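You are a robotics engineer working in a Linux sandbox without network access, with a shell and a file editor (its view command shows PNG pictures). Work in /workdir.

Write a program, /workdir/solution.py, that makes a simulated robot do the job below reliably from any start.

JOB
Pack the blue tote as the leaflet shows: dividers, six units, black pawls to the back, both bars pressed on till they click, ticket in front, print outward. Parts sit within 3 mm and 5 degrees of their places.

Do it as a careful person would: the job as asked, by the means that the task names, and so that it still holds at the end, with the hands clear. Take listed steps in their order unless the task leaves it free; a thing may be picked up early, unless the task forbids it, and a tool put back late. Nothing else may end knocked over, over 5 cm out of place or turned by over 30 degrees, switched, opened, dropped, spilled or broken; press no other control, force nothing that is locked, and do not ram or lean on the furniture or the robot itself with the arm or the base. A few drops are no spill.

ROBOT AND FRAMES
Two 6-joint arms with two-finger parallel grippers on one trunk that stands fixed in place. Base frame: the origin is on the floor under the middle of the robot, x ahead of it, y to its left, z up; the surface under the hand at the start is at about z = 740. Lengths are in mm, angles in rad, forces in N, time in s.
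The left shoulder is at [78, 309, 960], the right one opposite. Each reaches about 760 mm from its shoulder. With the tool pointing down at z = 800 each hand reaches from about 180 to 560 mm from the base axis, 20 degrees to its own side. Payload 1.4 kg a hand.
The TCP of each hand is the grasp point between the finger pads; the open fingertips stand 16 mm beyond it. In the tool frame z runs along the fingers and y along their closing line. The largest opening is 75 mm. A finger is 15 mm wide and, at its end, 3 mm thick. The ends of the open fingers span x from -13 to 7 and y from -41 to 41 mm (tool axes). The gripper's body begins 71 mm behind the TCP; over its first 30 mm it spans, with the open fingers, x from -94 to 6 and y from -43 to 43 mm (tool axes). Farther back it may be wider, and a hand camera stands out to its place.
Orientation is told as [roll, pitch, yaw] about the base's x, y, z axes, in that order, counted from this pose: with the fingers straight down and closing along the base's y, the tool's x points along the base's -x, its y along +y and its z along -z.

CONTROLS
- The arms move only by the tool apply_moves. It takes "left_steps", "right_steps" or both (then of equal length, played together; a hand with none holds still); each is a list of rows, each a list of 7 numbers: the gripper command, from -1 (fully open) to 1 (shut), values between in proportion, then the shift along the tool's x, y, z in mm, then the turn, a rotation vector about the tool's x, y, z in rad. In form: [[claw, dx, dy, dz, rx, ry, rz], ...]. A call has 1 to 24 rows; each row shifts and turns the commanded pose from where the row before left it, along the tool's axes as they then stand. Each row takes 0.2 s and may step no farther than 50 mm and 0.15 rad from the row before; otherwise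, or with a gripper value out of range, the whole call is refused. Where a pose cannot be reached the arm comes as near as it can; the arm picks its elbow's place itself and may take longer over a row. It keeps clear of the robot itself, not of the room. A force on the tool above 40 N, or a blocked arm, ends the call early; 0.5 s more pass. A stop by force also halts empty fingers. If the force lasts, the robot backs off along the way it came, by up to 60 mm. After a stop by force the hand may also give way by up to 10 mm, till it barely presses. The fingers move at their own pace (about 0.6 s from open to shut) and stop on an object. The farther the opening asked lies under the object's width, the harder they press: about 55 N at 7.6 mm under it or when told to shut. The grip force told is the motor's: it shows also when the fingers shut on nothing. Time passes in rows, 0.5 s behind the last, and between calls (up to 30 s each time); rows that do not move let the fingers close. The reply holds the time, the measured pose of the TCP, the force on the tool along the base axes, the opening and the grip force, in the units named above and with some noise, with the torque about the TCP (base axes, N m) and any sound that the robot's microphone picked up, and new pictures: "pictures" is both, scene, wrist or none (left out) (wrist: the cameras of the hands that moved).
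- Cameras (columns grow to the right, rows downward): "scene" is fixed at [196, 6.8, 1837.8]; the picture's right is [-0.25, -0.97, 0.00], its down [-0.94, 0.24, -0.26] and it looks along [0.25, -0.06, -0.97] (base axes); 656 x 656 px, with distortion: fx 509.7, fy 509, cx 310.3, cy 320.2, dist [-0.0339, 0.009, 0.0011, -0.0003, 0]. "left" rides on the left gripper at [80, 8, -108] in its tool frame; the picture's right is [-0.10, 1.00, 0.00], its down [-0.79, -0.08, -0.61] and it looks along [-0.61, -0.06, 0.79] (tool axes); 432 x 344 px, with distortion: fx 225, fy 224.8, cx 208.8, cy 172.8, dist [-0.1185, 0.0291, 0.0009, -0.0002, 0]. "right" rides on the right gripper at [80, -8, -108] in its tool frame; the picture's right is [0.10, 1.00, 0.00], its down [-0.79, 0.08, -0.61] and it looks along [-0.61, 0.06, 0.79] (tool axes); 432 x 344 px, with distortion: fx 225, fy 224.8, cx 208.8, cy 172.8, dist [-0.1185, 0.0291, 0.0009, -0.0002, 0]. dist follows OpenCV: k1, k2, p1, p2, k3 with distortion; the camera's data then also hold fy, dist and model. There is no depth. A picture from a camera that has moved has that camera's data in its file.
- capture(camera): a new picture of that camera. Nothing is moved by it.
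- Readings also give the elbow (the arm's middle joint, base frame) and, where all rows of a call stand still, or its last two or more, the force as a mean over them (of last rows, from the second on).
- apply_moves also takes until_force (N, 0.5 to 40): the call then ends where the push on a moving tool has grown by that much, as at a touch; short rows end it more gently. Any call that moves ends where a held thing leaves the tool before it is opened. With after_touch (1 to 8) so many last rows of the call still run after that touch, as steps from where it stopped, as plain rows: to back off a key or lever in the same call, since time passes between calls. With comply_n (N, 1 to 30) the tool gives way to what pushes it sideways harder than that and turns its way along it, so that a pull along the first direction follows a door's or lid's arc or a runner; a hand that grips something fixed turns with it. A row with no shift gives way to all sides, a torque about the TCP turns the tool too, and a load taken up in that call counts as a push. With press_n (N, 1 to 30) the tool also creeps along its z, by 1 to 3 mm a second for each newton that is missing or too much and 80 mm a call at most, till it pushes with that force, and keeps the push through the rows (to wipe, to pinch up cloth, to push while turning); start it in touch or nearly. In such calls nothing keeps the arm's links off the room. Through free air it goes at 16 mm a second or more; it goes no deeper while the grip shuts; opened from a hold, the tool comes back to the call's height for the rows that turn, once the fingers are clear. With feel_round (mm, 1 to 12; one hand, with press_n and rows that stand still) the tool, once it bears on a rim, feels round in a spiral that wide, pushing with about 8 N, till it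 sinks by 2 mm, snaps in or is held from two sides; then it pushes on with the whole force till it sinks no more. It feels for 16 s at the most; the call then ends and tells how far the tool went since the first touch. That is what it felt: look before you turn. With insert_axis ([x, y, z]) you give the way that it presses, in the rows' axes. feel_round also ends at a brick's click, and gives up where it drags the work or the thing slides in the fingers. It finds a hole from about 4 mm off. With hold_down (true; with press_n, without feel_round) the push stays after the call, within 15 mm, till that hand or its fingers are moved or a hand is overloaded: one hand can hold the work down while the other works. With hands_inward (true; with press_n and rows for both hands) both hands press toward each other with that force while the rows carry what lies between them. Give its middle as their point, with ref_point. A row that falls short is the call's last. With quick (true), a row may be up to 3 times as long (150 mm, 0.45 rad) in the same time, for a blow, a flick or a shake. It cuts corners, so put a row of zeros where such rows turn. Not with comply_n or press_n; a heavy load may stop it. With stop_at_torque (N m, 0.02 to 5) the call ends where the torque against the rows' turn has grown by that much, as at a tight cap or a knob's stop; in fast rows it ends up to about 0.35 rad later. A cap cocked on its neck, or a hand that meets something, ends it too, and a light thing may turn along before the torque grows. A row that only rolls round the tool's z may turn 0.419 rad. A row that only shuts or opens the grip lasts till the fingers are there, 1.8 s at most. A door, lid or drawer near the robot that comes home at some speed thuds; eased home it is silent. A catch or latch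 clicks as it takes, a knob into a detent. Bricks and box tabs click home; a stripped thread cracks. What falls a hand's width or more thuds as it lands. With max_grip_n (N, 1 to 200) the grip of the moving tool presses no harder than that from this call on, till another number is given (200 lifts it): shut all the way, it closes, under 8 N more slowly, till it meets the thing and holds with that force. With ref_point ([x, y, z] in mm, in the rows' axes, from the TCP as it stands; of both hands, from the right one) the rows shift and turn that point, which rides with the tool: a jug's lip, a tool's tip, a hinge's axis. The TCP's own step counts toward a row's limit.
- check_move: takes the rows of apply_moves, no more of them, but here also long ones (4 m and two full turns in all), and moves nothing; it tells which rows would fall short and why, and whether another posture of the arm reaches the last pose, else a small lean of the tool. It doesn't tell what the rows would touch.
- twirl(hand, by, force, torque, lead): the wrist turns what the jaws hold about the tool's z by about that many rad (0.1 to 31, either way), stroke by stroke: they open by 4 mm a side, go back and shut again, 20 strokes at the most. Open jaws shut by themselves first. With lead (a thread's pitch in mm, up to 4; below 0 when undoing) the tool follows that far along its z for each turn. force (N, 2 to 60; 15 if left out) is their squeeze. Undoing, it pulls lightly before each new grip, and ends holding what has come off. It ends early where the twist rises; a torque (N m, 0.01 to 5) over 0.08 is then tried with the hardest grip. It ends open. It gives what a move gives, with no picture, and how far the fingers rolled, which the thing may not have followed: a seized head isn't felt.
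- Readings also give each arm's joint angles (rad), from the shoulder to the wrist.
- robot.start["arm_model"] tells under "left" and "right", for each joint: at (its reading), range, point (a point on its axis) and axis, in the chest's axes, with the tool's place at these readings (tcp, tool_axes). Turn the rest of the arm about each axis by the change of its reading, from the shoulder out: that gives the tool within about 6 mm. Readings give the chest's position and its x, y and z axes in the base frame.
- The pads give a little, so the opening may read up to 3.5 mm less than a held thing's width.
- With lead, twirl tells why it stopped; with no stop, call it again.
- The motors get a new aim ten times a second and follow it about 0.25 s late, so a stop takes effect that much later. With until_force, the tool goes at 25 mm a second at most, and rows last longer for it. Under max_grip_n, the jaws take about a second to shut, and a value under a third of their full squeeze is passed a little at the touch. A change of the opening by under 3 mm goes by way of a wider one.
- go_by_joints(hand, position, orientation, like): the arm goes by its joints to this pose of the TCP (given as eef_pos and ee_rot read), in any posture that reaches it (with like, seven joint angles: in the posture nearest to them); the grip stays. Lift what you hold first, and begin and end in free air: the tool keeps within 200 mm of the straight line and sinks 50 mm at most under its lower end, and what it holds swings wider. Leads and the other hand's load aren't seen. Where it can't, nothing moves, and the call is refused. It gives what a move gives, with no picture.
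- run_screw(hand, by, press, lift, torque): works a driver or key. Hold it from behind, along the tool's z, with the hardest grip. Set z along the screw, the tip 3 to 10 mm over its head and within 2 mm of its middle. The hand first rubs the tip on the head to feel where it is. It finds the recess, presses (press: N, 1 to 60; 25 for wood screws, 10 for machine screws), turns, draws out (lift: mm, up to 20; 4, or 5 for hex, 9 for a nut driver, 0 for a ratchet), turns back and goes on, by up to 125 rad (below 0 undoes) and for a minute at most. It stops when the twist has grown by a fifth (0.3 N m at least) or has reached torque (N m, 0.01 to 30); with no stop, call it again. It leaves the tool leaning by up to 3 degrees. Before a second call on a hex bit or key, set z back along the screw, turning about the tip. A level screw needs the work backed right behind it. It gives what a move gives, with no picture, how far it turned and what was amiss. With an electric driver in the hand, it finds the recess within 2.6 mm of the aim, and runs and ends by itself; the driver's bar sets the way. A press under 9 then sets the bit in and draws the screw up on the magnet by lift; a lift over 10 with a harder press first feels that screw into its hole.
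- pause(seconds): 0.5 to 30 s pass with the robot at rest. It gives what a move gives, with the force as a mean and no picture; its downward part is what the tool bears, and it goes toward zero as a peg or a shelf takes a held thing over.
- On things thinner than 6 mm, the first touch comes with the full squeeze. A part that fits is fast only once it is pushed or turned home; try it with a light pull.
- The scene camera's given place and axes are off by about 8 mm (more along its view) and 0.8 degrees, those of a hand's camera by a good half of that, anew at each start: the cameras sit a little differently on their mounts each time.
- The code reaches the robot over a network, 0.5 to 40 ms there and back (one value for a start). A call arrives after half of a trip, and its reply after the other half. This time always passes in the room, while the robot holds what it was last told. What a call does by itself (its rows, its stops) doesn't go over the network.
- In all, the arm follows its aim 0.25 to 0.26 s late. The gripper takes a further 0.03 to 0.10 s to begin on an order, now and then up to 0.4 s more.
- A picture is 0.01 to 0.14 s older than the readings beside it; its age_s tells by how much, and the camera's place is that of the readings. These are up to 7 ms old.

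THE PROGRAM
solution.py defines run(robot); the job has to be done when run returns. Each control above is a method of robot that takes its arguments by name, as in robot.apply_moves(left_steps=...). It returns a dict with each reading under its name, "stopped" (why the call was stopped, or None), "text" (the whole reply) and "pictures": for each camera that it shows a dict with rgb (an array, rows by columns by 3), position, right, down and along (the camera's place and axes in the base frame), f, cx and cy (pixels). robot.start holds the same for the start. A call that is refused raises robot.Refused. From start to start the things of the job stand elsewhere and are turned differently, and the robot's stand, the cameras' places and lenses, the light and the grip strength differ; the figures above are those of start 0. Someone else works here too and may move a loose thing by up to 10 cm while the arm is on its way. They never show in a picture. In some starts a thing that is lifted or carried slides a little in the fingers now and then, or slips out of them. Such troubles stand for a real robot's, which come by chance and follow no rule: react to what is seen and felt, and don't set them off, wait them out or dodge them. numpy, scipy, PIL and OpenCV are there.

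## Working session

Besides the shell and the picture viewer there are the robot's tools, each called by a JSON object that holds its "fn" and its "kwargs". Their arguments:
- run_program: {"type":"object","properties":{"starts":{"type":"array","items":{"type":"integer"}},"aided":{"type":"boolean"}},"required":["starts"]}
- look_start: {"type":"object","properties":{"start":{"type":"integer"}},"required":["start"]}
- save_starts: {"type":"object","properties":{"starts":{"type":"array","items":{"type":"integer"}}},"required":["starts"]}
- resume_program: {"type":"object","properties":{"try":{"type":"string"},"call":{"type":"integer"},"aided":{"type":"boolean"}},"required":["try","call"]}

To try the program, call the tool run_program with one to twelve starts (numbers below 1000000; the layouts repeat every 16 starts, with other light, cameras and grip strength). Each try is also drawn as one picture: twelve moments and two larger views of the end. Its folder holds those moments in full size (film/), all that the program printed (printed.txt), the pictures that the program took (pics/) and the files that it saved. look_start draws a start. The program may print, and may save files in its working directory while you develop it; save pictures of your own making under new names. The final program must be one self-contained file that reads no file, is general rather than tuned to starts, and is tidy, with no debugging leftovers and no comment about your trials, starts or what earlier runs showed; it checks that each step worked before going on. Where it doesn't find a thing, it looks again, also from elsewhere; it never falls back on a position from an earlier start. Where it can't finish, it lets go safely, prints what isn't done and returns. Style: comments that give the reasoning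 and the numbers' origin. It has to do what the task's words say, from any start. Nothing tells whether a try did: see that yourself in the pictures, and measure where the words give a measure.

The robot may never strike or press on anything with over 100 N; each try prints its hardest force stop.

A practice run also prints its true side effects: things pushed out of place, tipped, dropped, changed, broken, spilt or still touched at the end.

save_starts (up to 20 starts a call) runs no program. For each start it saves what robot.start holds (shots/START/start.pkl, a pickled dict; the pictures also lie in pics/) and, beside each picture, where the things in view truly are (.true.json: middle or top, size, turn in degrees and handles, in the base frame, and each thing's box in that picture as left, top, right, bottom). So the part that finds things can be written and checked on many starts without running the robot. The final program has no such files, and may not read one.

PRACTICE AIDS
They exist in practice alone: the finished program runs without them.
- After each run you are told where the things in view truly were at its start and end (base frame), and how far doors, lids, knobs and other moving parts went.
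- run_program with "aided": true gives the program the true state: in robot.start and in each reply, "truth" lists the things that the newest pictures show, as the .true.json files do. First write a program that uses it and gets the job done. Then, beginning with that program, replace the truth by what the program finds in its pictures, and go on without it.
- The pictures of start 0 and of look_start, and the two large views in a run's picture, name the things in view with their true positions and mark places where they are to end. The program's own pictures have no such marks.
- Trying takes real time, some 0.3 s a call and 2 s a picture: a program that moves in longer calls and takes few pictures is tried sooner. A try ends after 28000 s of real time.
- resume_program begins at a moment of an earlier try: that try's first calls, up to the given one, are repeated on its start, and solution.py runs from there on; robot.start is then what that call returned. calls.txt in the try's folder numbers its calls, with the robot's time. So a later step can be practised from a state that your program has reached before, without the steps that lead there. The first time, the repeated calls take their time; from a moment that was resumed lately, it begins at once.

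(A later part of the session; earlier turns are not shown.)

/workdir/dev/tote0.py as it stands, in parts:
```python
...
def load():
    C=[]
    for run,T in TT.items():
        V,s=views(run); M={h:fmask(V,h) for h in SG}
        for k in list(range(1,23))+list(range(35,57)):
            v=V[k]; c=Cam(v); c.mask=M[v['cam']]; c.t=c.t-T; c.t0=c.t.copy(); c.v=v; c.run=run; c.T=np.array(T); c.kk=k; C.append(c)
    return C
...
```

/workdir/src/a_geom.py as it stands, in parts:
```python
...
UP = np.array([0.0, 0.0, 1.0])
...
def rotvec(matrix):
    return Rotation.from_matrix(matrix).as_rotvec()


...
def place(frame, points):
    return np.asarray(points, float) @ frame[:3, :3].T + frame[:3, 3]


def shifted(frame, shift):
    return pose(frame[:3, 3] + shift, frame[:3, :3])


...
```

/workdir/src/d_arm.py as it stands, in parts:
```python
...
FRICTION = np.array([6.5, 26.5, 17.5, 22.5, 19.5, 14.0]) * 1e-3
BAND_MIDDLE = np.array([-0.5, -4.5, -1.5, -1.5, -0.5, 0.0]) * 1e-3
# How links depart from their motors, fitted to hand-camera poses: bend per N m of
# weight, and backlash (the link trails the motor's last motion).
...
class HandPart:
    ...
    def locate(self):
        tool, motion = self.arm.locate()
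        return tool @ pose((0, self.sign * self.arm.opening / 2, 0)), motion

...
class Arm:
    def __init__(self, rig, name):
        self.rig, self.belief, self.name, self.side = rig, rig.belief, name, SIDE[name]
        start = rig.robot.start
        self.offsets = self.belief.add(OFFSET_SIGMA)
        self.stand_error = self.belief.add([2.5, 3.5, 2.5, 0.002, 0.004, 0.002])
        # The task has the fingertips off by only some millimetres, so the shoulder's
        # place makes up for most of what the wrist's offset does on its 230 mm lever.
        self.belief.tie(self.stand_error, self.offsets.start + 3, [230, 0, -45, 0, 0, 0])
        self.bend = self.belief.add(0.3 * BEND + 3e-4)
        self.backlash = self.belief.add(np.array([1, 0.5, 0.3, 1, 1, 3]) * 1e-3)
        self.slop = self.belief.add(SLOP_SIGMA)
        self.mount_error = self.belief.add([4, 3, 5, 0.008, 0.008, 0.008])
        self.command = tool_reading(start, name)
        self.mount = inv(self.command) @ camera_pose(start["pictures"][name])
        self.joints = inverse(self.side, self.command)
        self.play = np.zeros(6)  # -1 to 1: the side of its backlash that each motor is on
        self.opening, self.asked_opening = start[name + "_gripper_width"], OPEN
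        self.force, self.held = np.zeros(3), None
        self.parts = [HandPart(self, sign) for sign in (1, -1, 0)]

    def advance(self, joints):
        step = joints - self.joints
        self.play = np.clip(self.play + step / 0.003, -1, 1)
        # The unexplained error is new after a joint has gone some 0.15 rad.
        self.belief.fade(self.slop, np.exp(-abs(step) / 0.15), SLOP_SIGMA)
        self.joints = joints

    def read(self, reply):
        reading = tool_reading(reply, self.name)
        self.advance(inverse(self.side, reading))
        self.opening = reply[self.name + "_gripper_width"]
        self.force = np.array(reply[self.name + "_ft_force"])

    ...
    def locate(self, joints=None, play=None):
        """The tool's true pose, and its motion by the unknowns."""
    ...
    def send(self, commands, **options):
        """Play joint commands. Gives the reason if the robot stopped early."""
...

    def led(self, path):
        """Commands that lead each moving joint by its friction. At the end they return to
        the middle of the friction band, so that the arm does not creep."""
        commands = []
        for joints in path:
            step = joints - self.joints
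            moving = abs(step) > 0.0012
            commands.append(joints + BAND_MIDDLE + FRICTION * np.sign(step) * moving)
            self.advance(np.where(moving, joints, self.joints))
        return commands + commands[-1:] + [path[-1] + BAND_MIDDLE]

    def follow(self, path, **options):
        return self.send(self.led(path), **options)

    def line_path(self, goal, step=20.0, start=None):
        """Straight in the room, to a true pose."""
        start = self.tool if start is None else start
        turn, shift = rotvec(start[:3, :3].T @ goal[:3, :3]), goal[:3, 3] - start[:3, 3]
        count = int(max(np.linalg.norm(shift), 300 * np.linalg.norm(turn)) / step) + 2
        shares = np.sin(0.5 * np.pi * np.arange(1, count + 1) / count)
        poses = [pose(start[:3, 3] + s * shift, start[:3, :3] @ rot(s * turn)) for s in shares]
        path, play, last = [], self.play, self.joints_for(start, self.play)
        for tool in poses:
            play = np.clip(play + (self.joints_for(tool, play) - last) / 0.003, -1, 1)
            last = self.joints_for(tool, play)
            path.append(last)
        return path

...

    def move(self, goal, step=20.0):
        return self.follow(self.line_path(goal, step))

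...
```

```bash
cd /workdir; cat dev/log_head.py dev/e7.py dev/e8.py dev/lib.py dev/plan0.py dev/mk.sh dev/ov.py dev/crop.py
```

```text
import pickle as _pickle, time as _time, traceback as _tb, os as _os
np.set_printoptions(precision=1,suppress=True,linewidth=170)
LOG=open('log.txt','w',buffering=1); STATE={'calls':0,'pics':0,'clock':0,'truth':{}}
def P(*a): print(f"[{STATE['calls']} {STATE['clock']:.0f}s]",*a,file=LOG)
def extra(r): return [x for x in r['text'].split('\n') if x and not x.startswith(('left_','right_','chest','clock','truth')) and 'joints allow' not in x]
class Logged:
    def __init__(s,robot):
        s._r=robot; s.start=robot.start; s.Refused=robot.Refused; s.log=[('start',{},robot.start)]
    def __getattr__(s,n):
        def f(**k):
            r=getattr(s._r,n)(**k); s.log.append((n,k,r)); STATE['calls']+=1; STATE['clock']=r.get('clock',STATE['clock'])
            if r.get('truth'): STATE['truth']=r['truth']
            if n!='capture' and extra(r): P('  robot:',' | '.join(extra(r))[:300])
            return r
        return f
    def note(s,tag,**k): s.log.append(('note',dict(k,tag=tag),None))
    def save(s): _pickle.dump(s.log,open('log.pkl','wb'))
def _overlay(view,sc=2):
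    e=view.fit.edges; im=cv2.resize(view.image.astype(np.uint8),None,fx=sc,fy=sc,interpolation=cv2.INTER_CUBIC)
    for p,g in zip(e.pixels,getattr(view.fit,'good',[])):
        cv2.circle(im,tuple(int(round(x)) for x in (p+.5)*sc-.5),1,(0,255,0) if g else (255,0,0),-1)
    return im[::-1,::-1] if im.shape[0]!=im.shape[1] else im
_os.makedirs('ov',exist_ok=True)
def fmt(F): return f"{F[:3,3]} r{rotvec(F[:3,:3])/DEG}"
def diff(A,B): return f"{A[:3,3]-B[:3,3]} r{rotvec(A[:3,:3]@B[:3,:3].T)/DEG}"
_see=Bench.see
def see(self,view,needed,helpers=(),accept=.55):
    rel=lambda t:inv(view.locate()[0])@t.frame
    before=[rel(t) for t in needed]; ok=_see(self,view,needed,helpers,accept); STATE['pics']+=1; n=STATE['pics']
    if hasattr(view,'fit'):
        cv2.imwrite(f'ov/{n:03d}.jpg',_overlay(view)[...,::-1]); C=view.locate()[0]
        P(f'see#{n}',ok,' '.join(f'{t.name.replace("divider","").replace("hand ","").strip()}:{s:.2f}' for t,s in view.fit.shares.items() if not isinstance(t,HandPart) or s<.6),f'doubt {getattr(view.fit,"doubt",0):.1f}',*[diff(t.frame,C@b) for t,b in zip(needed[:1],before)])
    return ok
Bench.see=see
_move=Arm.move
def move(self,goal,*a,**k):
    t=self.tool; s=_move(self,goal,*a,**k); P(f'  move {self.name} by {goal[:3,3]-t[:3,3]} err',diff(self.tool,goal),'F',self.force,s or ''); return s
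Arm.move=move
def logged(go):
    def run(robot):
        robot=Logged(robot); t0=_time.time()
        try: go(robot)
        except Exception: P(_tb.format_exc()); print(_tb.format_exc().strip().split("\n")[-1][-90:])
        finally: robot.save(); P('real',_time.time()-t0,'cpu',_time.process_time())
    return run
def truth(j,part):
    tr=STATE['truth']; T=[t for t in tr if 'tote' in t['name']]; c=[x for x in tr if part.name in x['name']]
    mid=place(part.frame,(part.shape.low+part.shape.high)/2)
    if c:
        c=min(c,key=lambda x:np.linalg.norm(x['centre']-mid)); P('TRUTH',part.name,c['centre'],c['yaw'],c['tilt'],'tote',T and (T[0]['centre'],T[0]['yaw']),'| est',fmt(inv(j.tote.frame)@part.frame))
def go(robot):
    j=Hands(robot); j.survey(); arm=j.right
    j.shorts.sort(key=lambda s:s.frame[1,3])
    for part,goal,wy in ((j.long,flat(0,0,FLOOR,np.pi/2),-40),(j.shorts[0],flat(0,SLOT_Y,FLOOR),-75),(j.shorts[1],flat(0,-SLOT_Y,FLOOR),-75)):
        opts=[(*j.best_grip(arm,part,[part.frame,j.tote.frame@g]),g) for g in (goal,goal@flat(0,0,0,np.pi))]
        cost,grip,goal=min(opts,key=lambda o:o[0]); P('PLAN',part.name,cost,grip[:3,3],grip[:3,2],yaw_of(goal))
        j.pick(arm,part,grip); P('width',arm.opening)
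        j.insert(arm,part,goal,TOTE_RIM-FLOOR,wy*DEG); truth(j,part)
        j.release(arm,j.tote); truth(j,part)
    j.park(j.right); j.park(j.left)
run=logged(go)
def go(robot):
    j=Bench(robot); rng=np.random.default_rng(0); D=[]; j.park(j.left); j.park(j.right); a=j.right
    def tail(kind,goal,s):
        c=goal+BAND_MIDDLE
        if kind=='B': return [c+FRICTION*s]*3+[c]
        if kind=='C': return [c+FRICTION*s*k*(-1)**i for i,k in enumerate(np.linspace(1.5,.7,8))]+[c]
        if kind=='D': return [c+FRICTION*s*k*(-1)**i for i,k in enumerate(np.linspace(2.2,.9,10))]+[c]
        if kind=='E': return [c+FRICTION*s*k*(-1)**(i//2) for i,k in enumerate(np.linspace(1.3,.8,10))]+[c]
    try:
      for p,yaw,lean in (((450,-150,930),0,10),((500,-50,940),90,35),((520,-250,930),0,30)):
        T0=pose(p,hand_axes(yaw*DEG,lean*DEG)); j.travel(a,T0)
        for rep in range(4):
          for kind in 'BCDE':
            goal=a.joints_for(shifted(T0,[rng.uniform(-3,3),rng.uniform(-3,3),(15 if len(D)//3%2 else -15)*(1 if rep%2 else -1)])); q0=a.joints.copy()
            path=[q0+(goal-q0)*t for t in (.35,.7,.9)]; s=np.where(goal>q0,1,-1)
            a.send([q+BAND_MIDDLE+FRICTION*s for q in path]+tail(kind,goal,s)); D.append((kind,0,goal,s,a.joints-goal)); off=np.zeros(6)
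            for it in (1,2):
                e=a.joints-goal
                if kind=='B':
                    s2=-np.sign(e)*(abs(e)>.0012); off=np.where(s2==s,off-e*.8,0)*(s2!=0); s=s2
                else: off-=.8*e
                a.send(tail(kind,goal+off,s)); D.append((kind,it,goal,s,a.joints-goal))
    finally: _pickle.dump(D,open('D.pkl','wb'))
run=logged(go)
import os,glob
os.environ.setdefault('OMP_NUM_THREADS','1'); os.environ.setdefault('OPENBLAS_NUM_THREADS','1')
import pickle,time
for _f in sorted(glob.glob('/workdir/src/[a-z]_*.py')): exec(compile(open(_f).read(),_f,'exec'))
np.set_printoptions(precision=2,suppress=True,linewidth=170)
from data import views,sheet,grid
def overlay(view,sc=2,flip=True):
    e=view.fit.edges; im=cv2.resize(view.image.astype(np.uint8),None,fx=sc,fy=sc,interpolation=cv2.INTER_CUBIC)
    for p,g,m,n in zip(e.pixels,getattr(view.fit,'good',[]),getattr(view.fit,'miss',[]),e.normal):
        cv2.circle(im,tuple(int(round(x)) for x in (p+.5)*sc-.5),1,(0,255,0) if g else (255,0,0),-1)
    return im[::-1,::-1] if flip and im.shape[0]!=im.shape[1] else im
def shots(run):
    L=pickle.load(open(f'/workdir/runs/{run}/log.pkl','rb')); out=[]; note=None; last=L[0][2]
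    for n,k,r in L:
        if n=='note': note=k
        elif n=='capture':
            p=dict(r['pictures'][k['camera']]); p.update(note); p['last']=last; out.append(p)
        else: last=r
    return out,L[0][2]
class Fake:
    def __init__(s,start): s.start=start
def up(p): return p['rgb'][::-1,::-1]
def replay(run):
    """job with robot=None-like; yields (camera, view) while feeding the replies"""
    L=pickle.load(open(glob.glob(f'/workdir/runs/{run}*')[0]+'/log.pkl','rb'))
    return L
def feed(j,L):
    for n,k,r in L[1:]:
        if n=='note': continue
        if n=='capture':
            c=k['camera']; p=r['pictures'][c]
            yield c,(j.arms[c].view(p) if c!='scene' else View(p,lambda p=p:j.belief.frame(np.eye(4),None,camera_pose(p),j.scene_error)))
        else:
            for a in j.arms.values(): a.read(r)
from lib import *
from free import TOTES
import json
def setup(n,cls=None):
    st=pickle.load(open(f'/workdir/shots/{n}/start.pkl','rb')); tr=json.load(open(f'/workdir/shots/{n}/pics/000_scene.true.json'))['things']
    j=(cls or Hands)(Fake(st)); j.tote.put(flat(*TOTES[n],740),np.zeros(6)); j.expect_rack()
    for a in j.arms.values(): a.joints=np.r_[PARK_SWING,TUCKED[1:]]
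    for s,t in zip(j.shorts,[t for t in tr if t['name']=='short divider']): s.put(flat(*t['centre'][:2],752,t['yaw']*DEG),np.zeros(6))
    for s,t in zip(j.units,[t for t in tr if 'unit' in t['name']]): s.put(flat(*t['centre'][:2],740,(t['yaw']+180)*DEG)@pose((3.4,0,0)),np.zeros(6))
    return j
if __name__=='__main__':
  for n in (0,1,2,4,5,7,8,10,13):
    j=setup(n); arm=j.right; t0=time.time(); out=[]
    for part,goal in ((j.long,flat(0,0,FLOOR,np.pi/2)),(j.shorts[0],flat(0,SLOT_Y,FLOOR)),(j.shorts[1],flat(0,-SLOT_Y,FLOOR)),(j.bars[0],flat(0,89,64)),(j.bars[1],flat(0,-89,64)),(j.ticket,flat(-108,0,19,np.pi/2))):
        if part.nominal is None: continue
        opts=[(*j.best_grip(arm,part,[part.frame,j.tote.frame@g]),g) for g in (goal,goal@flat(0,0,0,np.pi))[:1 if part is j.ticket else 2]]
        cost,grip,goal=min(opts,key=lambda o:o[0]); 
        out.append(f"{part.name[:4]} {cost:.1f}"+(f" x{place(grip,TIP)[0]:.0f} l{np.arcsin(-grip[2,0])/DEG:.0f}" if grip is not None else '')); part.put(j.tote.frame@goal,np.zeros(6))
    print(n,TOTES[n],' | '.join(out),round(time.time()-t0,1))
#!/bin/bash
cd /workdir; cat src/[a-z]_*.py dev/log_head.py "$@" > solution.py; python -c "import ast;ast.parse(open('solution.py').read())"
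import sys,cv2,numpy as np,glob
from data import sheet
run=sys.argv[1]; ns=[int(x) for x in sys.argv[2].split(',')]; sc=float(sys.argv[3]) if len(sys.argv)>3 else .6
d=glob.glob(f'/workdir/runs/{run}*')[0]
ims=[cv2.imread(f'{d}/ov/{n:03d}.jpg')[...,::-1] for n in ns]
ims=[cv2.resize(i,None,fx=sc*864/i.shape[1],fy=sc*864/i.shape[1],interpolation=cv2.INTER_AREA) for i in ims]
sheet(ims,cols=int(sys.argv[4]) if len(sys.argv)>4 else (3 if sc<.7 else 2),labels=ns)
import sys,cv2,numpy as np,glob
from data import sheet
# crop.py run n:x0,y0,x1,y1(fractions) ...
d=glob.glob(f'/workdir/runs/{sys.argv[1]}*')[0]; ims=[]
for a in sys.argv[2:]:
    n,b=a.split(':'); x0,y0,x1,y1=map(float,b.split(',')); im=cv2.imread(f'{d}/ov/{int(n):03d}.jpg')[...,::-1]; h,w=im.shape[:2]
    c=im[int(y0*h):int(y1*h),int(x0*w):int(x1*w)]; ims.append(cv2.resize(c,None,fx=750/c.shape[1],fy=750/c.shape[1],interpolation=cv2.INTER_CUBIC))
sheet(ims,cols=2)
```

View /workdir/start0/pics/000_scene.png

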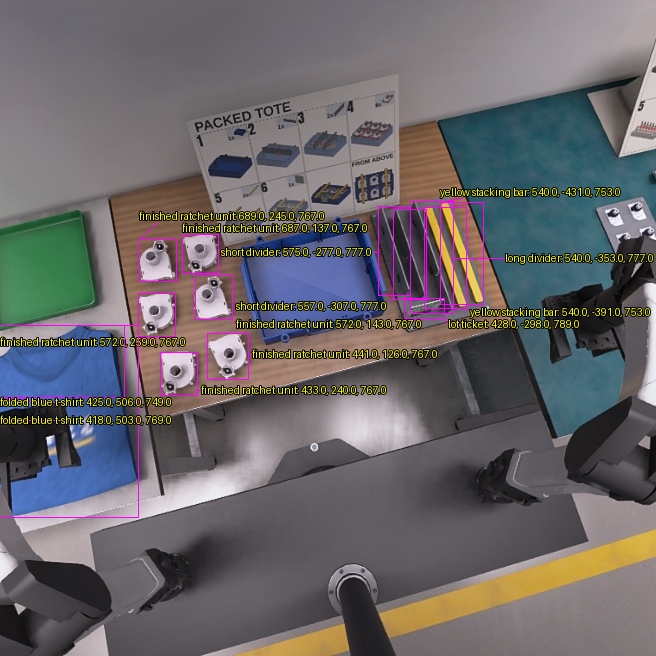

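```bash
cd /workdir; cat > dev/t.py <<'E'
from lib import *
np.set_printoptions(precision=0,suppress=True,linewidth=170)
for run in ('010_start3','010_start7'):
    D=pickle.load(open(f'/workdir/runs/{run}/D.pkl','rb'))
    B=[d for d in D if d[0]=='B']
    for i in range(0,len(B),3):
        print(run[-1],' | '.join(' '.join(f"{'+' if s>0 else '-' if s<0 else '0'}:{e*1e3:3.0f}" for s,e in zip(d[3][1:4],d[4][1:4])) for d in B[i:i+3]))
E
python dev/t.py; tail -3 runs/010_start3/log.txt; sed -n 1,60p runs/009_start7/log.txt | cut -c1-190
```

```text
3 +: -3 -: -3 +: -0 | +: -2 +:  2 0: -1 | +: -2 -:  1 +: -1
3 -:  2 +: -3 -: -1 | -:  2 +: -1 0:  0 | -:  3 +: -2 0:  1
3 +: -1 -: -8 -: -4 | +:  0 +:  5 +: -0 | 0:  2 -: -0 0:  3
3 -:  7 +:-10 -:  3 | -:  4 +:  8 -: -2 | -:  3 -: -8 +:  3
3 +: -7 -: -5 +: -4 | +: -1 +:  4 +:  4 | +: -3 -: -1 -: -9
3 -:  2 +: 18 -:-12 | -:  6 -:  0 +: -1 | -: -2 0:  7 0: -6
3 -:  4 +: 22 -: -8 | -:  4 -:  8 +: -6 | -: -3 -:  8 +: -9
3 +:-14 -: 14 +:-11 | +: -9 -:  6 +: -5 | +:  3 -: -2 +:  2
3 -: -3 -: 16 +:-16 | +: -2 -:  0 +:  1 | +: -2 0:  2 0: -0
3 -: -1 +: 16 -:-14 | 0: -2 -: 12 +:-14 | +: -2 -: 11 +:-11
3 -:-14 +: 34 +: -2 | +:-13 -: 31 +: -1 | +: -9 -:  3 0:  0
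3 -:-11 +: 25 +:  2 | +:-11 -: 19 -: -7 | +: -5 -:  5 +: -7
7 -:  3 -:  0 +: -0 | -:  4 0: -1 0:  1 | -: -2 0: -1 0:  1
7 +: -1 -: -6 +:  6 | +: -0 +: -5 -:  3 | 0:  1 +: -7 -:  3
7 +: -7 -:  6 +:  3 | +: -6 -:  4 -: -6 | +:  8 -:-19 +: 16
7 -:  2 -: -4 +:  9 | -:  0 +: -2 -:  1 | 0:  2 +: -3 0:  2
7 +: -3 -:-12 +: 10 | +: -5 +: -0 -:  1 | +:  7 0: -1 0:  1
7 -:  8 +:  9 -: -4 | -:  2 -: 13 +: -2 | -: -8 -: 10 +:  1
7 -: 19 +:-11 -:  8 | -:-21 +: 31 -:-19 | +:-22 -: 28 +:-17
7 +:-10 -: 12 +: -8 | +: -9 -:  8 +: -2 | +: -9 -: 10 +: -5
7 -:  1 -:  7 +:  2 | -: -2 -: -0 -:  1 | +: -1 0:  1 -: -6
7 -: -2 -:  7 -: -9 | +: -2 -:  8 +: -4 | +: -0 -: -1 +:  3
7 -: -0 -:  8 +:  2 | 0: -1 -: -1 -: -1 | 0: -1 0: -2 +:  1
7 -: -1 +:  9 -: -2 | +: -1 -:  9 +: -1 | +: -1 -:  5 +: -1
[149 401s] real 393.94125294685364 cpu 2.033393543
[0 0s] see#1 True  doubt 13.9 [-1.   0.2  0.1] r[ 0.1  0.  -0.1]
[0 0s] see#2 True  doubt 14.1 [ 3.9 -3.1 -2.8] r[-0.4  0.2 -0.6]
[3 7s] see#3 True tote:0.80 doubt 14.5 [ 0.5 -0.9 -3.5] r[0.1 0.1 0.1]
[5 16s] see#4 True tote:0.76 doubt 18.6 [-9.9 -9.1 -3.6] r[0.6 0.3 2.9]
[5 16s] see#5 True  doubt 0.3 [ 0.1 -0.   0. ] r[-0. -0. -0.]
[7 19s] see#6 True tote:0.78 doubt 1.5 [1.3 1.1 0.6] r[-0.1 -0.2  0.3]
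[7 19s] see#7 True  doubt 0.2 [ 0. -0.  0.] r[-0. -0. -0.]
[10 26s] see#8 True tote:0.83 doubt 1.7 [ 0.1 -0.8  0.5] r[-0.2 -0.   0.1]
[10 26s] see#9 True  doubt 0.2 [0. 0. 0.] r[ 0. -0. -0.]
[12 30s] see#10 True tote:0.80 doubt 1.9 [ 0.6 -0.1  1.6] r[-0.2 -0.1  0.2]
[12 30s] see#11 True  doubt 0.2 [ 0. -0.  0.] r[-0. -0.  0.]
[17 43s] see#12 True tote:0.80 doubt 19.0 [-3.5 -7.9 -5.6] r[-1.2  0.7  0.1]
[17 43s] see#13 True  doubt 0.4 [ 0.1  0.  -0. ] r[ 0.  0. -0.]
[19 48s] see#14 True tote:0.75 doubt 1.6 [ 0.5 -0.1  0.4] r[ 0.  -0.2  0.1]
[19 48s] see#15 True  doubt 0.2 [0. 0. 0.] r[-0.  0. -0.]
[22 56s] see#16 True tote:0.82 doubt 1.8 [-1.   3.9  0.5] r[ 0.5 -0.1  0.3]
[22 56s] see#17 True  doubt 0.2 [0. 0. 0.] r[ 0. -0. -0.]
[24 60s] see#18 True tote:0.69 doubt 1.6 [ 1.4 -0.6  1.8] r[ 0.  -0.2 -0.1]
[24 60s] see#19 True  doubt 0.2 [0. 0. 0.] r[ 0. -0. -0.]
[26 63s] see#20 True rack:0.87 tote:0.83 long:0.78 ticket:0.62 bar:0.79 bar:0.85 doubt 19.8 [-10.4 -10.1  -0.6] r[0.  0.1 0.2]
[26 63s] see#21 True short:0.80 doubt 6.2 [14.1  5.   0. ] r[0.  0.  2.3]
[26 63s] see#22 True short:0.84 doubt 6.6 [  2.1 -12.7   0. ] r[ 0.1 -0.  -0.1]
[26 63s] see#23 True short:0.83 short:0.89 doubt 0.4
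[29 81s] see#24 True rack:0.58 tote:0.59 long:0.89 ticket:0.85 bar:0.94 bar:1.00 doubt 1.8 [ 0.6 -1.3 -0.2] r[-0.1 -0.1  0. ]
[29 81s] see#25 False short:0.40 short:0.40 doubt 1.5
[31 87s] see#26 True rack:0.85 tote:0.79 long:0.85 bar:0.87 bar:0.93 doubt 1.1 [-0.5 -0.2  0.1] r[-0.   0.1  0.1]
[31 87s] see#27 True short:0.85 short:0.80 doubt 0.5
[31 87s] see#28 True tote:0.80 rack:0.77 bar:0.83 bar:0.82 doubt 0.6 [-0.7 -0.   1.6] r[-0.1  0.1 -0.1]
[31 87s] see#29 True unit:0.66 doubt 3.2 [1.5 1.9 0.3] r[ 0.  -0.  -1.4]
[31 87s] see#30 True unit:0.65 doubt 2.9 [1.5 0.5 0.1] r[0.  0.  0.9]
[31 87s] see#31 True unit:0.68 doubt 2.9 [ 2.5 -0.5  0.1] r[ 0. -0.  3.]
[31 87s] see#32 True unit:0.61 doubt 2.9 [-0.1  0.5  0.1] r[0.  0.  4.6]
[31 87s] see#33 True unit:0.67 doubt 3.0 [ 0.3  0.8 -0. ] r[-0.  -0.  -7.5]
[31 87s] see#34 True unit:0.68 doubt 2.8 [ 2.1 -0.4  0.1] r[ 0.  -0.   3.7]
[31 87s] PLAN long divider 2.2559015002014506 [-21.7   0.   44.3] [ 0.7  0.  -0.7] 1.5707963267948966
[34 101s] see#35 True long:0.96 tote:0.71 rack:0.61 doubt 1.4 [ 0.6 -1.9  1. ] r[-0.  -0.1 -0. ]
[36 104s]   move right by [  1.   -4.1 -31.5] err [-1.3  0.2  0.1] r[0.1 0.1 0. ] F [0.3 0.9 0.7] 
[37 104s] see#36 True long:0.66 tote:0.68 doubt 2.5 [ 0.2 -0.7 -0. ] r[ 0.  -0.   0.1]
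[38 107s]   move right by [  1.5  -1.1 -29.6] err [-2.1  0.7 -0.5] r[-0.1  0.4  0.1] F [-0.5  0.2 -0.2] 
[40 111s]   move right by [ 0.  0. 78.] err [-2.4 -0.  -4.1] r[-0.1  0.7  0. ] F [ 0.6  0.7 -1.6] 
[40 111s] width 1.5
[44 124s] see#37 False long:0.55 tote:0.86 doubt 2.1 [-0.  0.  0.] r[0. 0. 0.]
[45 124s] see#38 True long:0.57 tote:0.72 doubt 2.2 [0.2 1.2 0.2] r[-0.3  0.1  0.4]
[46 127s]   move right by [ -3.7   0.9 -23.1] err [-1.4 -2.5 -4.1] r[-0.7  0.3 -0.2] F [-2.5 -1.1 -1.4] 
[47 127s] see#39 True long:0.57 tote:0.81 doubt 1.6 [-1.   0.6 -3.7] r[-0.7  0.2  0.1]
[48 127s] see#40 True long:0.57 tote:0.70 doubt 0.8 [ 0.1  0.1 -0.1] r[-0. -0. -0.]
[49 129s]   move right by [  1.6   1.4 -10.7] err [-1.6 -2.  -2.8] r[-0.5  0.2 -0.1] F [-2.4 -1.1 -0.7] 
[50 132s]   move right by [  1.6   2.  -45.2] err [ 0.8  1.1 11.2] r[ 0.5 -0.1  0.2] F [ 3.3 -0.1  1.6] 
[51 132s] see#41 True long:0.71 tote:0.81 doubt 0.7 [-0.6 -0.6 -3.2] r[-1.2  0.1  0.1]
[52 132s] see#42 False long:0.50 tote:0.98 doubt 0.9 [0. 0. 0.] r[-0. -0.  0.]
[52 132s] TRUTH long divider [552.0, 16.0, 773.0] 90.0 2 tote ([552.0, 16.0, 772.0], -90.0) | est [ 0.5  1.1 10.4] r[-0.6  0.4 90.3]
[54 135s]   move right by [ 0.  0. 60.] err [-1.4  0.1 -5.2] r[-0.1  0.5  0. ] F [-3.  -1.4 -1.2] 
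[56 137s] see#43 True long:0.72 tote:0.68 doubt 1.7 [0.  0.1 0.1] r[0.  0.1 0. ]
[56 137s] TRUTH long divider [552.0, 15.0, 769.0] 90.0 0 tote ([552.0, 16.0, 772.0], -90.0) | est [ 0.5  1.1 10.4] r[-0.5  0.5 90.3]
[56 137s] PLAN short divider 1.7188212175506397 [-20.6   0.   44.8] [ 0.6  0.  -0.8] 0.0
[59 143s] see#44 False short:0.08 tote:0.91 rack:0.60 doubt 1.7 [-0. -0.  0.] r[ 0.  0. -0.]
[59 143s] Traceback (most recent call last):
  File "solution.py", line 1498, in run
    try: go(robot)
         ~~^^^^^^^
```

```bash
cd /workdir; python - <<'E'
import re
p='src/d_arm.py'; s=open(p).read()
a=s.index('    def led(self, path):'); b=s.index('    def line_path(')
s=s[:a]+'''    def follow(self, path, touching=False, **options):
        """Lead each moving joint by its friction; then return the command to the middle of
        the friction band, so that the arm does not creep. In free air, what is missed at
        the end tells where the band lies in this posture."""
        stale = np.exp(-abs(path[-1] - self.joints).max() / 0.6)
        self.middle = BAND_MIDDLE + stale * (self.middle - BAND_MIDDLE)
        commands, heading = [], np.zeros(6)
        for joints in path:
            moving = abs(joints - self.joints) > LEAST_STEP
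            heading = np.where(moving, np.sign(joints - self.joints), heading)
            commands.append(joints + self.middle + self.friction * heading)
            self.advance(np.where(moving, joints, self.joints))
        stop = self.send(commands + 2 * commands[-1:] + [path[-1] + self.middle], **options)
        if not stop and not touching:
            miss = np.clip(path[-1] - self.joints, -0.02, 0.02) * abs(heading)
            self.middle = np.clip(self.middle + 0.55 * miss, -0.04, 0.04)
            self.friction = np.clip(self.friction + 0.25 * miss * heading, 0.6 * FRICTION, 1.5 * FRICTION)
        return stop

    def relax(self):
        """Stop pushing."""
        self.send([self.joints + self.middle])

    def landing(self, goal, keys):
        """Where the shoulder's lift alone brings the key points (tool frame) level with
        goal: the joints there, what the points and the tool's turn then miss, and how
        the joints change that."""
        joints, play = self.joints.copy(), np.where(np.arange(6) == 1, 1.0, self.play)
        for _ in range(3):
            tool, motion = self.locate(joints, play)
            twists, points = motion[:, self.offsets].T, place(tool, keys)
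            slopes = twists[:, None, :3] + np.cross(twists[:, None, 3:], points)
            miss = place(goal, keys) - points
            joints[1] += miss[:, 2].mean() / slopes[1, :, 2].mean()
        # Uneven height counts less than a miss sideways, a turn like a miss at 40 mm.
        miss = np.r_[(miss * (1, 1, 0.25)).ravel(), 40 * rotvec(goal[:3, :3] @ tool[:3, :3].T)]
        return joints, miss, np.c_[(slopes * (1, 1, 0.25)).reshape(6, -1), 40 * twists[:, 3:]].T

    def aim(self, goal, keys, tolerance):
        """Trim the hovering arm for a landing. Joints that stand still keep their angles
        exactly, so this is far finer than a straight move of all joints."""
        for _ in range(7):
            _, miss, slopes = self.landing(goal, keys)
            if abs(miss[:-3]).max() < tolerance:
                return True
            used = np.ones(6, bool)
            for _ in range(2):  # the second time without the steps that are too small to make
                step = np.linalg.lstsq(np.r_[slopes * used, np.diag(RELUCTANCE)], np.r_[miss, np.zeros(6)], None)[0]
                used &= (abs(step) > LEAST_STEP) | (np.arange(6) == 1)
            step[1] = 0.0
            if not step[used].any():
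                break
            self.follow([self.joints + step * used])
        return False

    def land(self, goal, keys, beyond):
        """Come down by the shoulder alone, and lean on what is met as if to go beyond (mm)."""
        joints = self.landing(shifted(goal, -beyond * UP), keys)[0]
        count = int(abs(joints[1] - self.joints[1]) / 0.006) + 1
        return self.follow(np.linspace(self.joints, joints, count + 1)[1:], touching=True)

'''+s[b:]
s=s.replace('''    def move(self, goal, step=20.0):
        return self.follow(self.line_path(goal, step))''','''    def move(self, goal, step=20.0, touching=False):
        return self.follow(self.line_path(goal, step), touching)''')
s=s.replace('''# How links depart''','''LEAST_STEP = np.array([0.7, 1.5, 6.0, 1.5, 1.5, 1.5]) * 1e-3  # smaller ones come out by chance
RELUCTANCE = np.array([30, 0, 150, 30, 30, 15.0])  # mm per rad: the elbow is the coarsest to trim
# How links depart''')
s=s.replace('''        self.force, self.held = np.zeros(3), None''','''        self.middle, self.friction = BAND_MIDDLE, FRICTION
        self.force, self.held = np.zeros(3), None''')
open(p,'w').write(s)
E
grep -n "true.json" -r dev/*.py | head -3; python - <<'E'
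import json
t=json.load(open('/workdir/shots/9/pics/000_scene.true.json'))
print(t.keys())
for x in t['things']:
    if x['name'] in ('lot ticket','yellow stacking bar','long divider') or 'unit' in x['name'] or 'tote' in x['name']: print({k:v for k,v in x.items() if k!='box'})
E
```

```text
dev/plan0.py:5:    st=pickle.load(open(f'/workdir/shots/{n}/start.pkl','rb')); tr=json.load(open(f'/workdir/shots/{n}/pics/000_scene.true.json'))['things']
dev/scene0.py:5:    st=pickle.load(open(f'/workdir/shots/{n}/start.pkl','rb')); tr=json.load(open(f'/workdir/shots/{n}/pics/000_scene.true.json'))['things']
dict_keys(['time_s', 'things'])
{'name': 'long divider', 'centre': [540.0, -303.0, 777.0], 'size': [262.0, 3.0, 50.0], 'yaw': 0.0, 'tilt': 0, 'foot_top_z': [752.0, 802.0]}
{'name': 'finished ratchet unit', 'centre': [446.0, 178.0, 767.0], 'size': [90.0, 76.0, 54.0], 'yaw': -5.0, 'tilt': 0, 'foot_top_z': [740.0, 794.0]}
{'name': 'finished ratchet unit', 'centre': [434.0, 288.0, 767.0], 'size': [90.0, 76.0, 54.0], 'yaw': -5.0, 'tilt': 0, 'foot_top_z': [740.0, 794.0]}
{'name': 'finished ratchet unit', 'centre': [559.0, 181.0, 767.0], 'size': [90.0, 76.0, 54.0], 'yaw': 178.0, 'tilt': 0, 'foot_top_z': [740.0, 794.0]}
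{'name': 'finished ratchet unit', 'centre': [562.0, 306.0, 767.0], 'size': [90.0, 76.0, 54.0], 'yaw': 11.0, 'tilt': 0, 'foot_top_z': [740.0, 794.0]}
{'name': 'finished ratchet unit', 'centre': [704.0, 196.0, 767.0], 'size': [90.0, 76.0, 54.0], 'yaw': 4.0, 'tilt': 0, 'foot_top_z': [740.0, 794.0]}
{'name': 'finished ratchet unit', 'centre': [814.0, 222.0, 767.0], 'size': [90.0, 76.0, 54.0], 'yaw': 178.0, 'tilt': 0, 'foot_top_z': [740.0, 794.0]}
{'name': 'lot ticket', 'centre': [428.0, -248.0, 789.0], 'size': [74.0, 2.0, 74.0], 'yaw': -90.0, 'tilt': 0, 'foot_top_z': [752.0, 826.0]}
{'name': 'yellow stacking bar', 'centre': [540.0, -341.0, 753.0], 'size': [18.0, 248.0, 22.0], 'yaw': -90.0, 'tilt': 0, 'foot_top_z': [742.0, 764.0]}
{'name': 'yellow stacking bar', 'centre': [540.0, -381.0, 753.0], 'size': [18.0, 248.0, 22.0], 'yaw': -90.0, 'tilt': 0, 'foot_top_z': [742.0, 764.0]}
```

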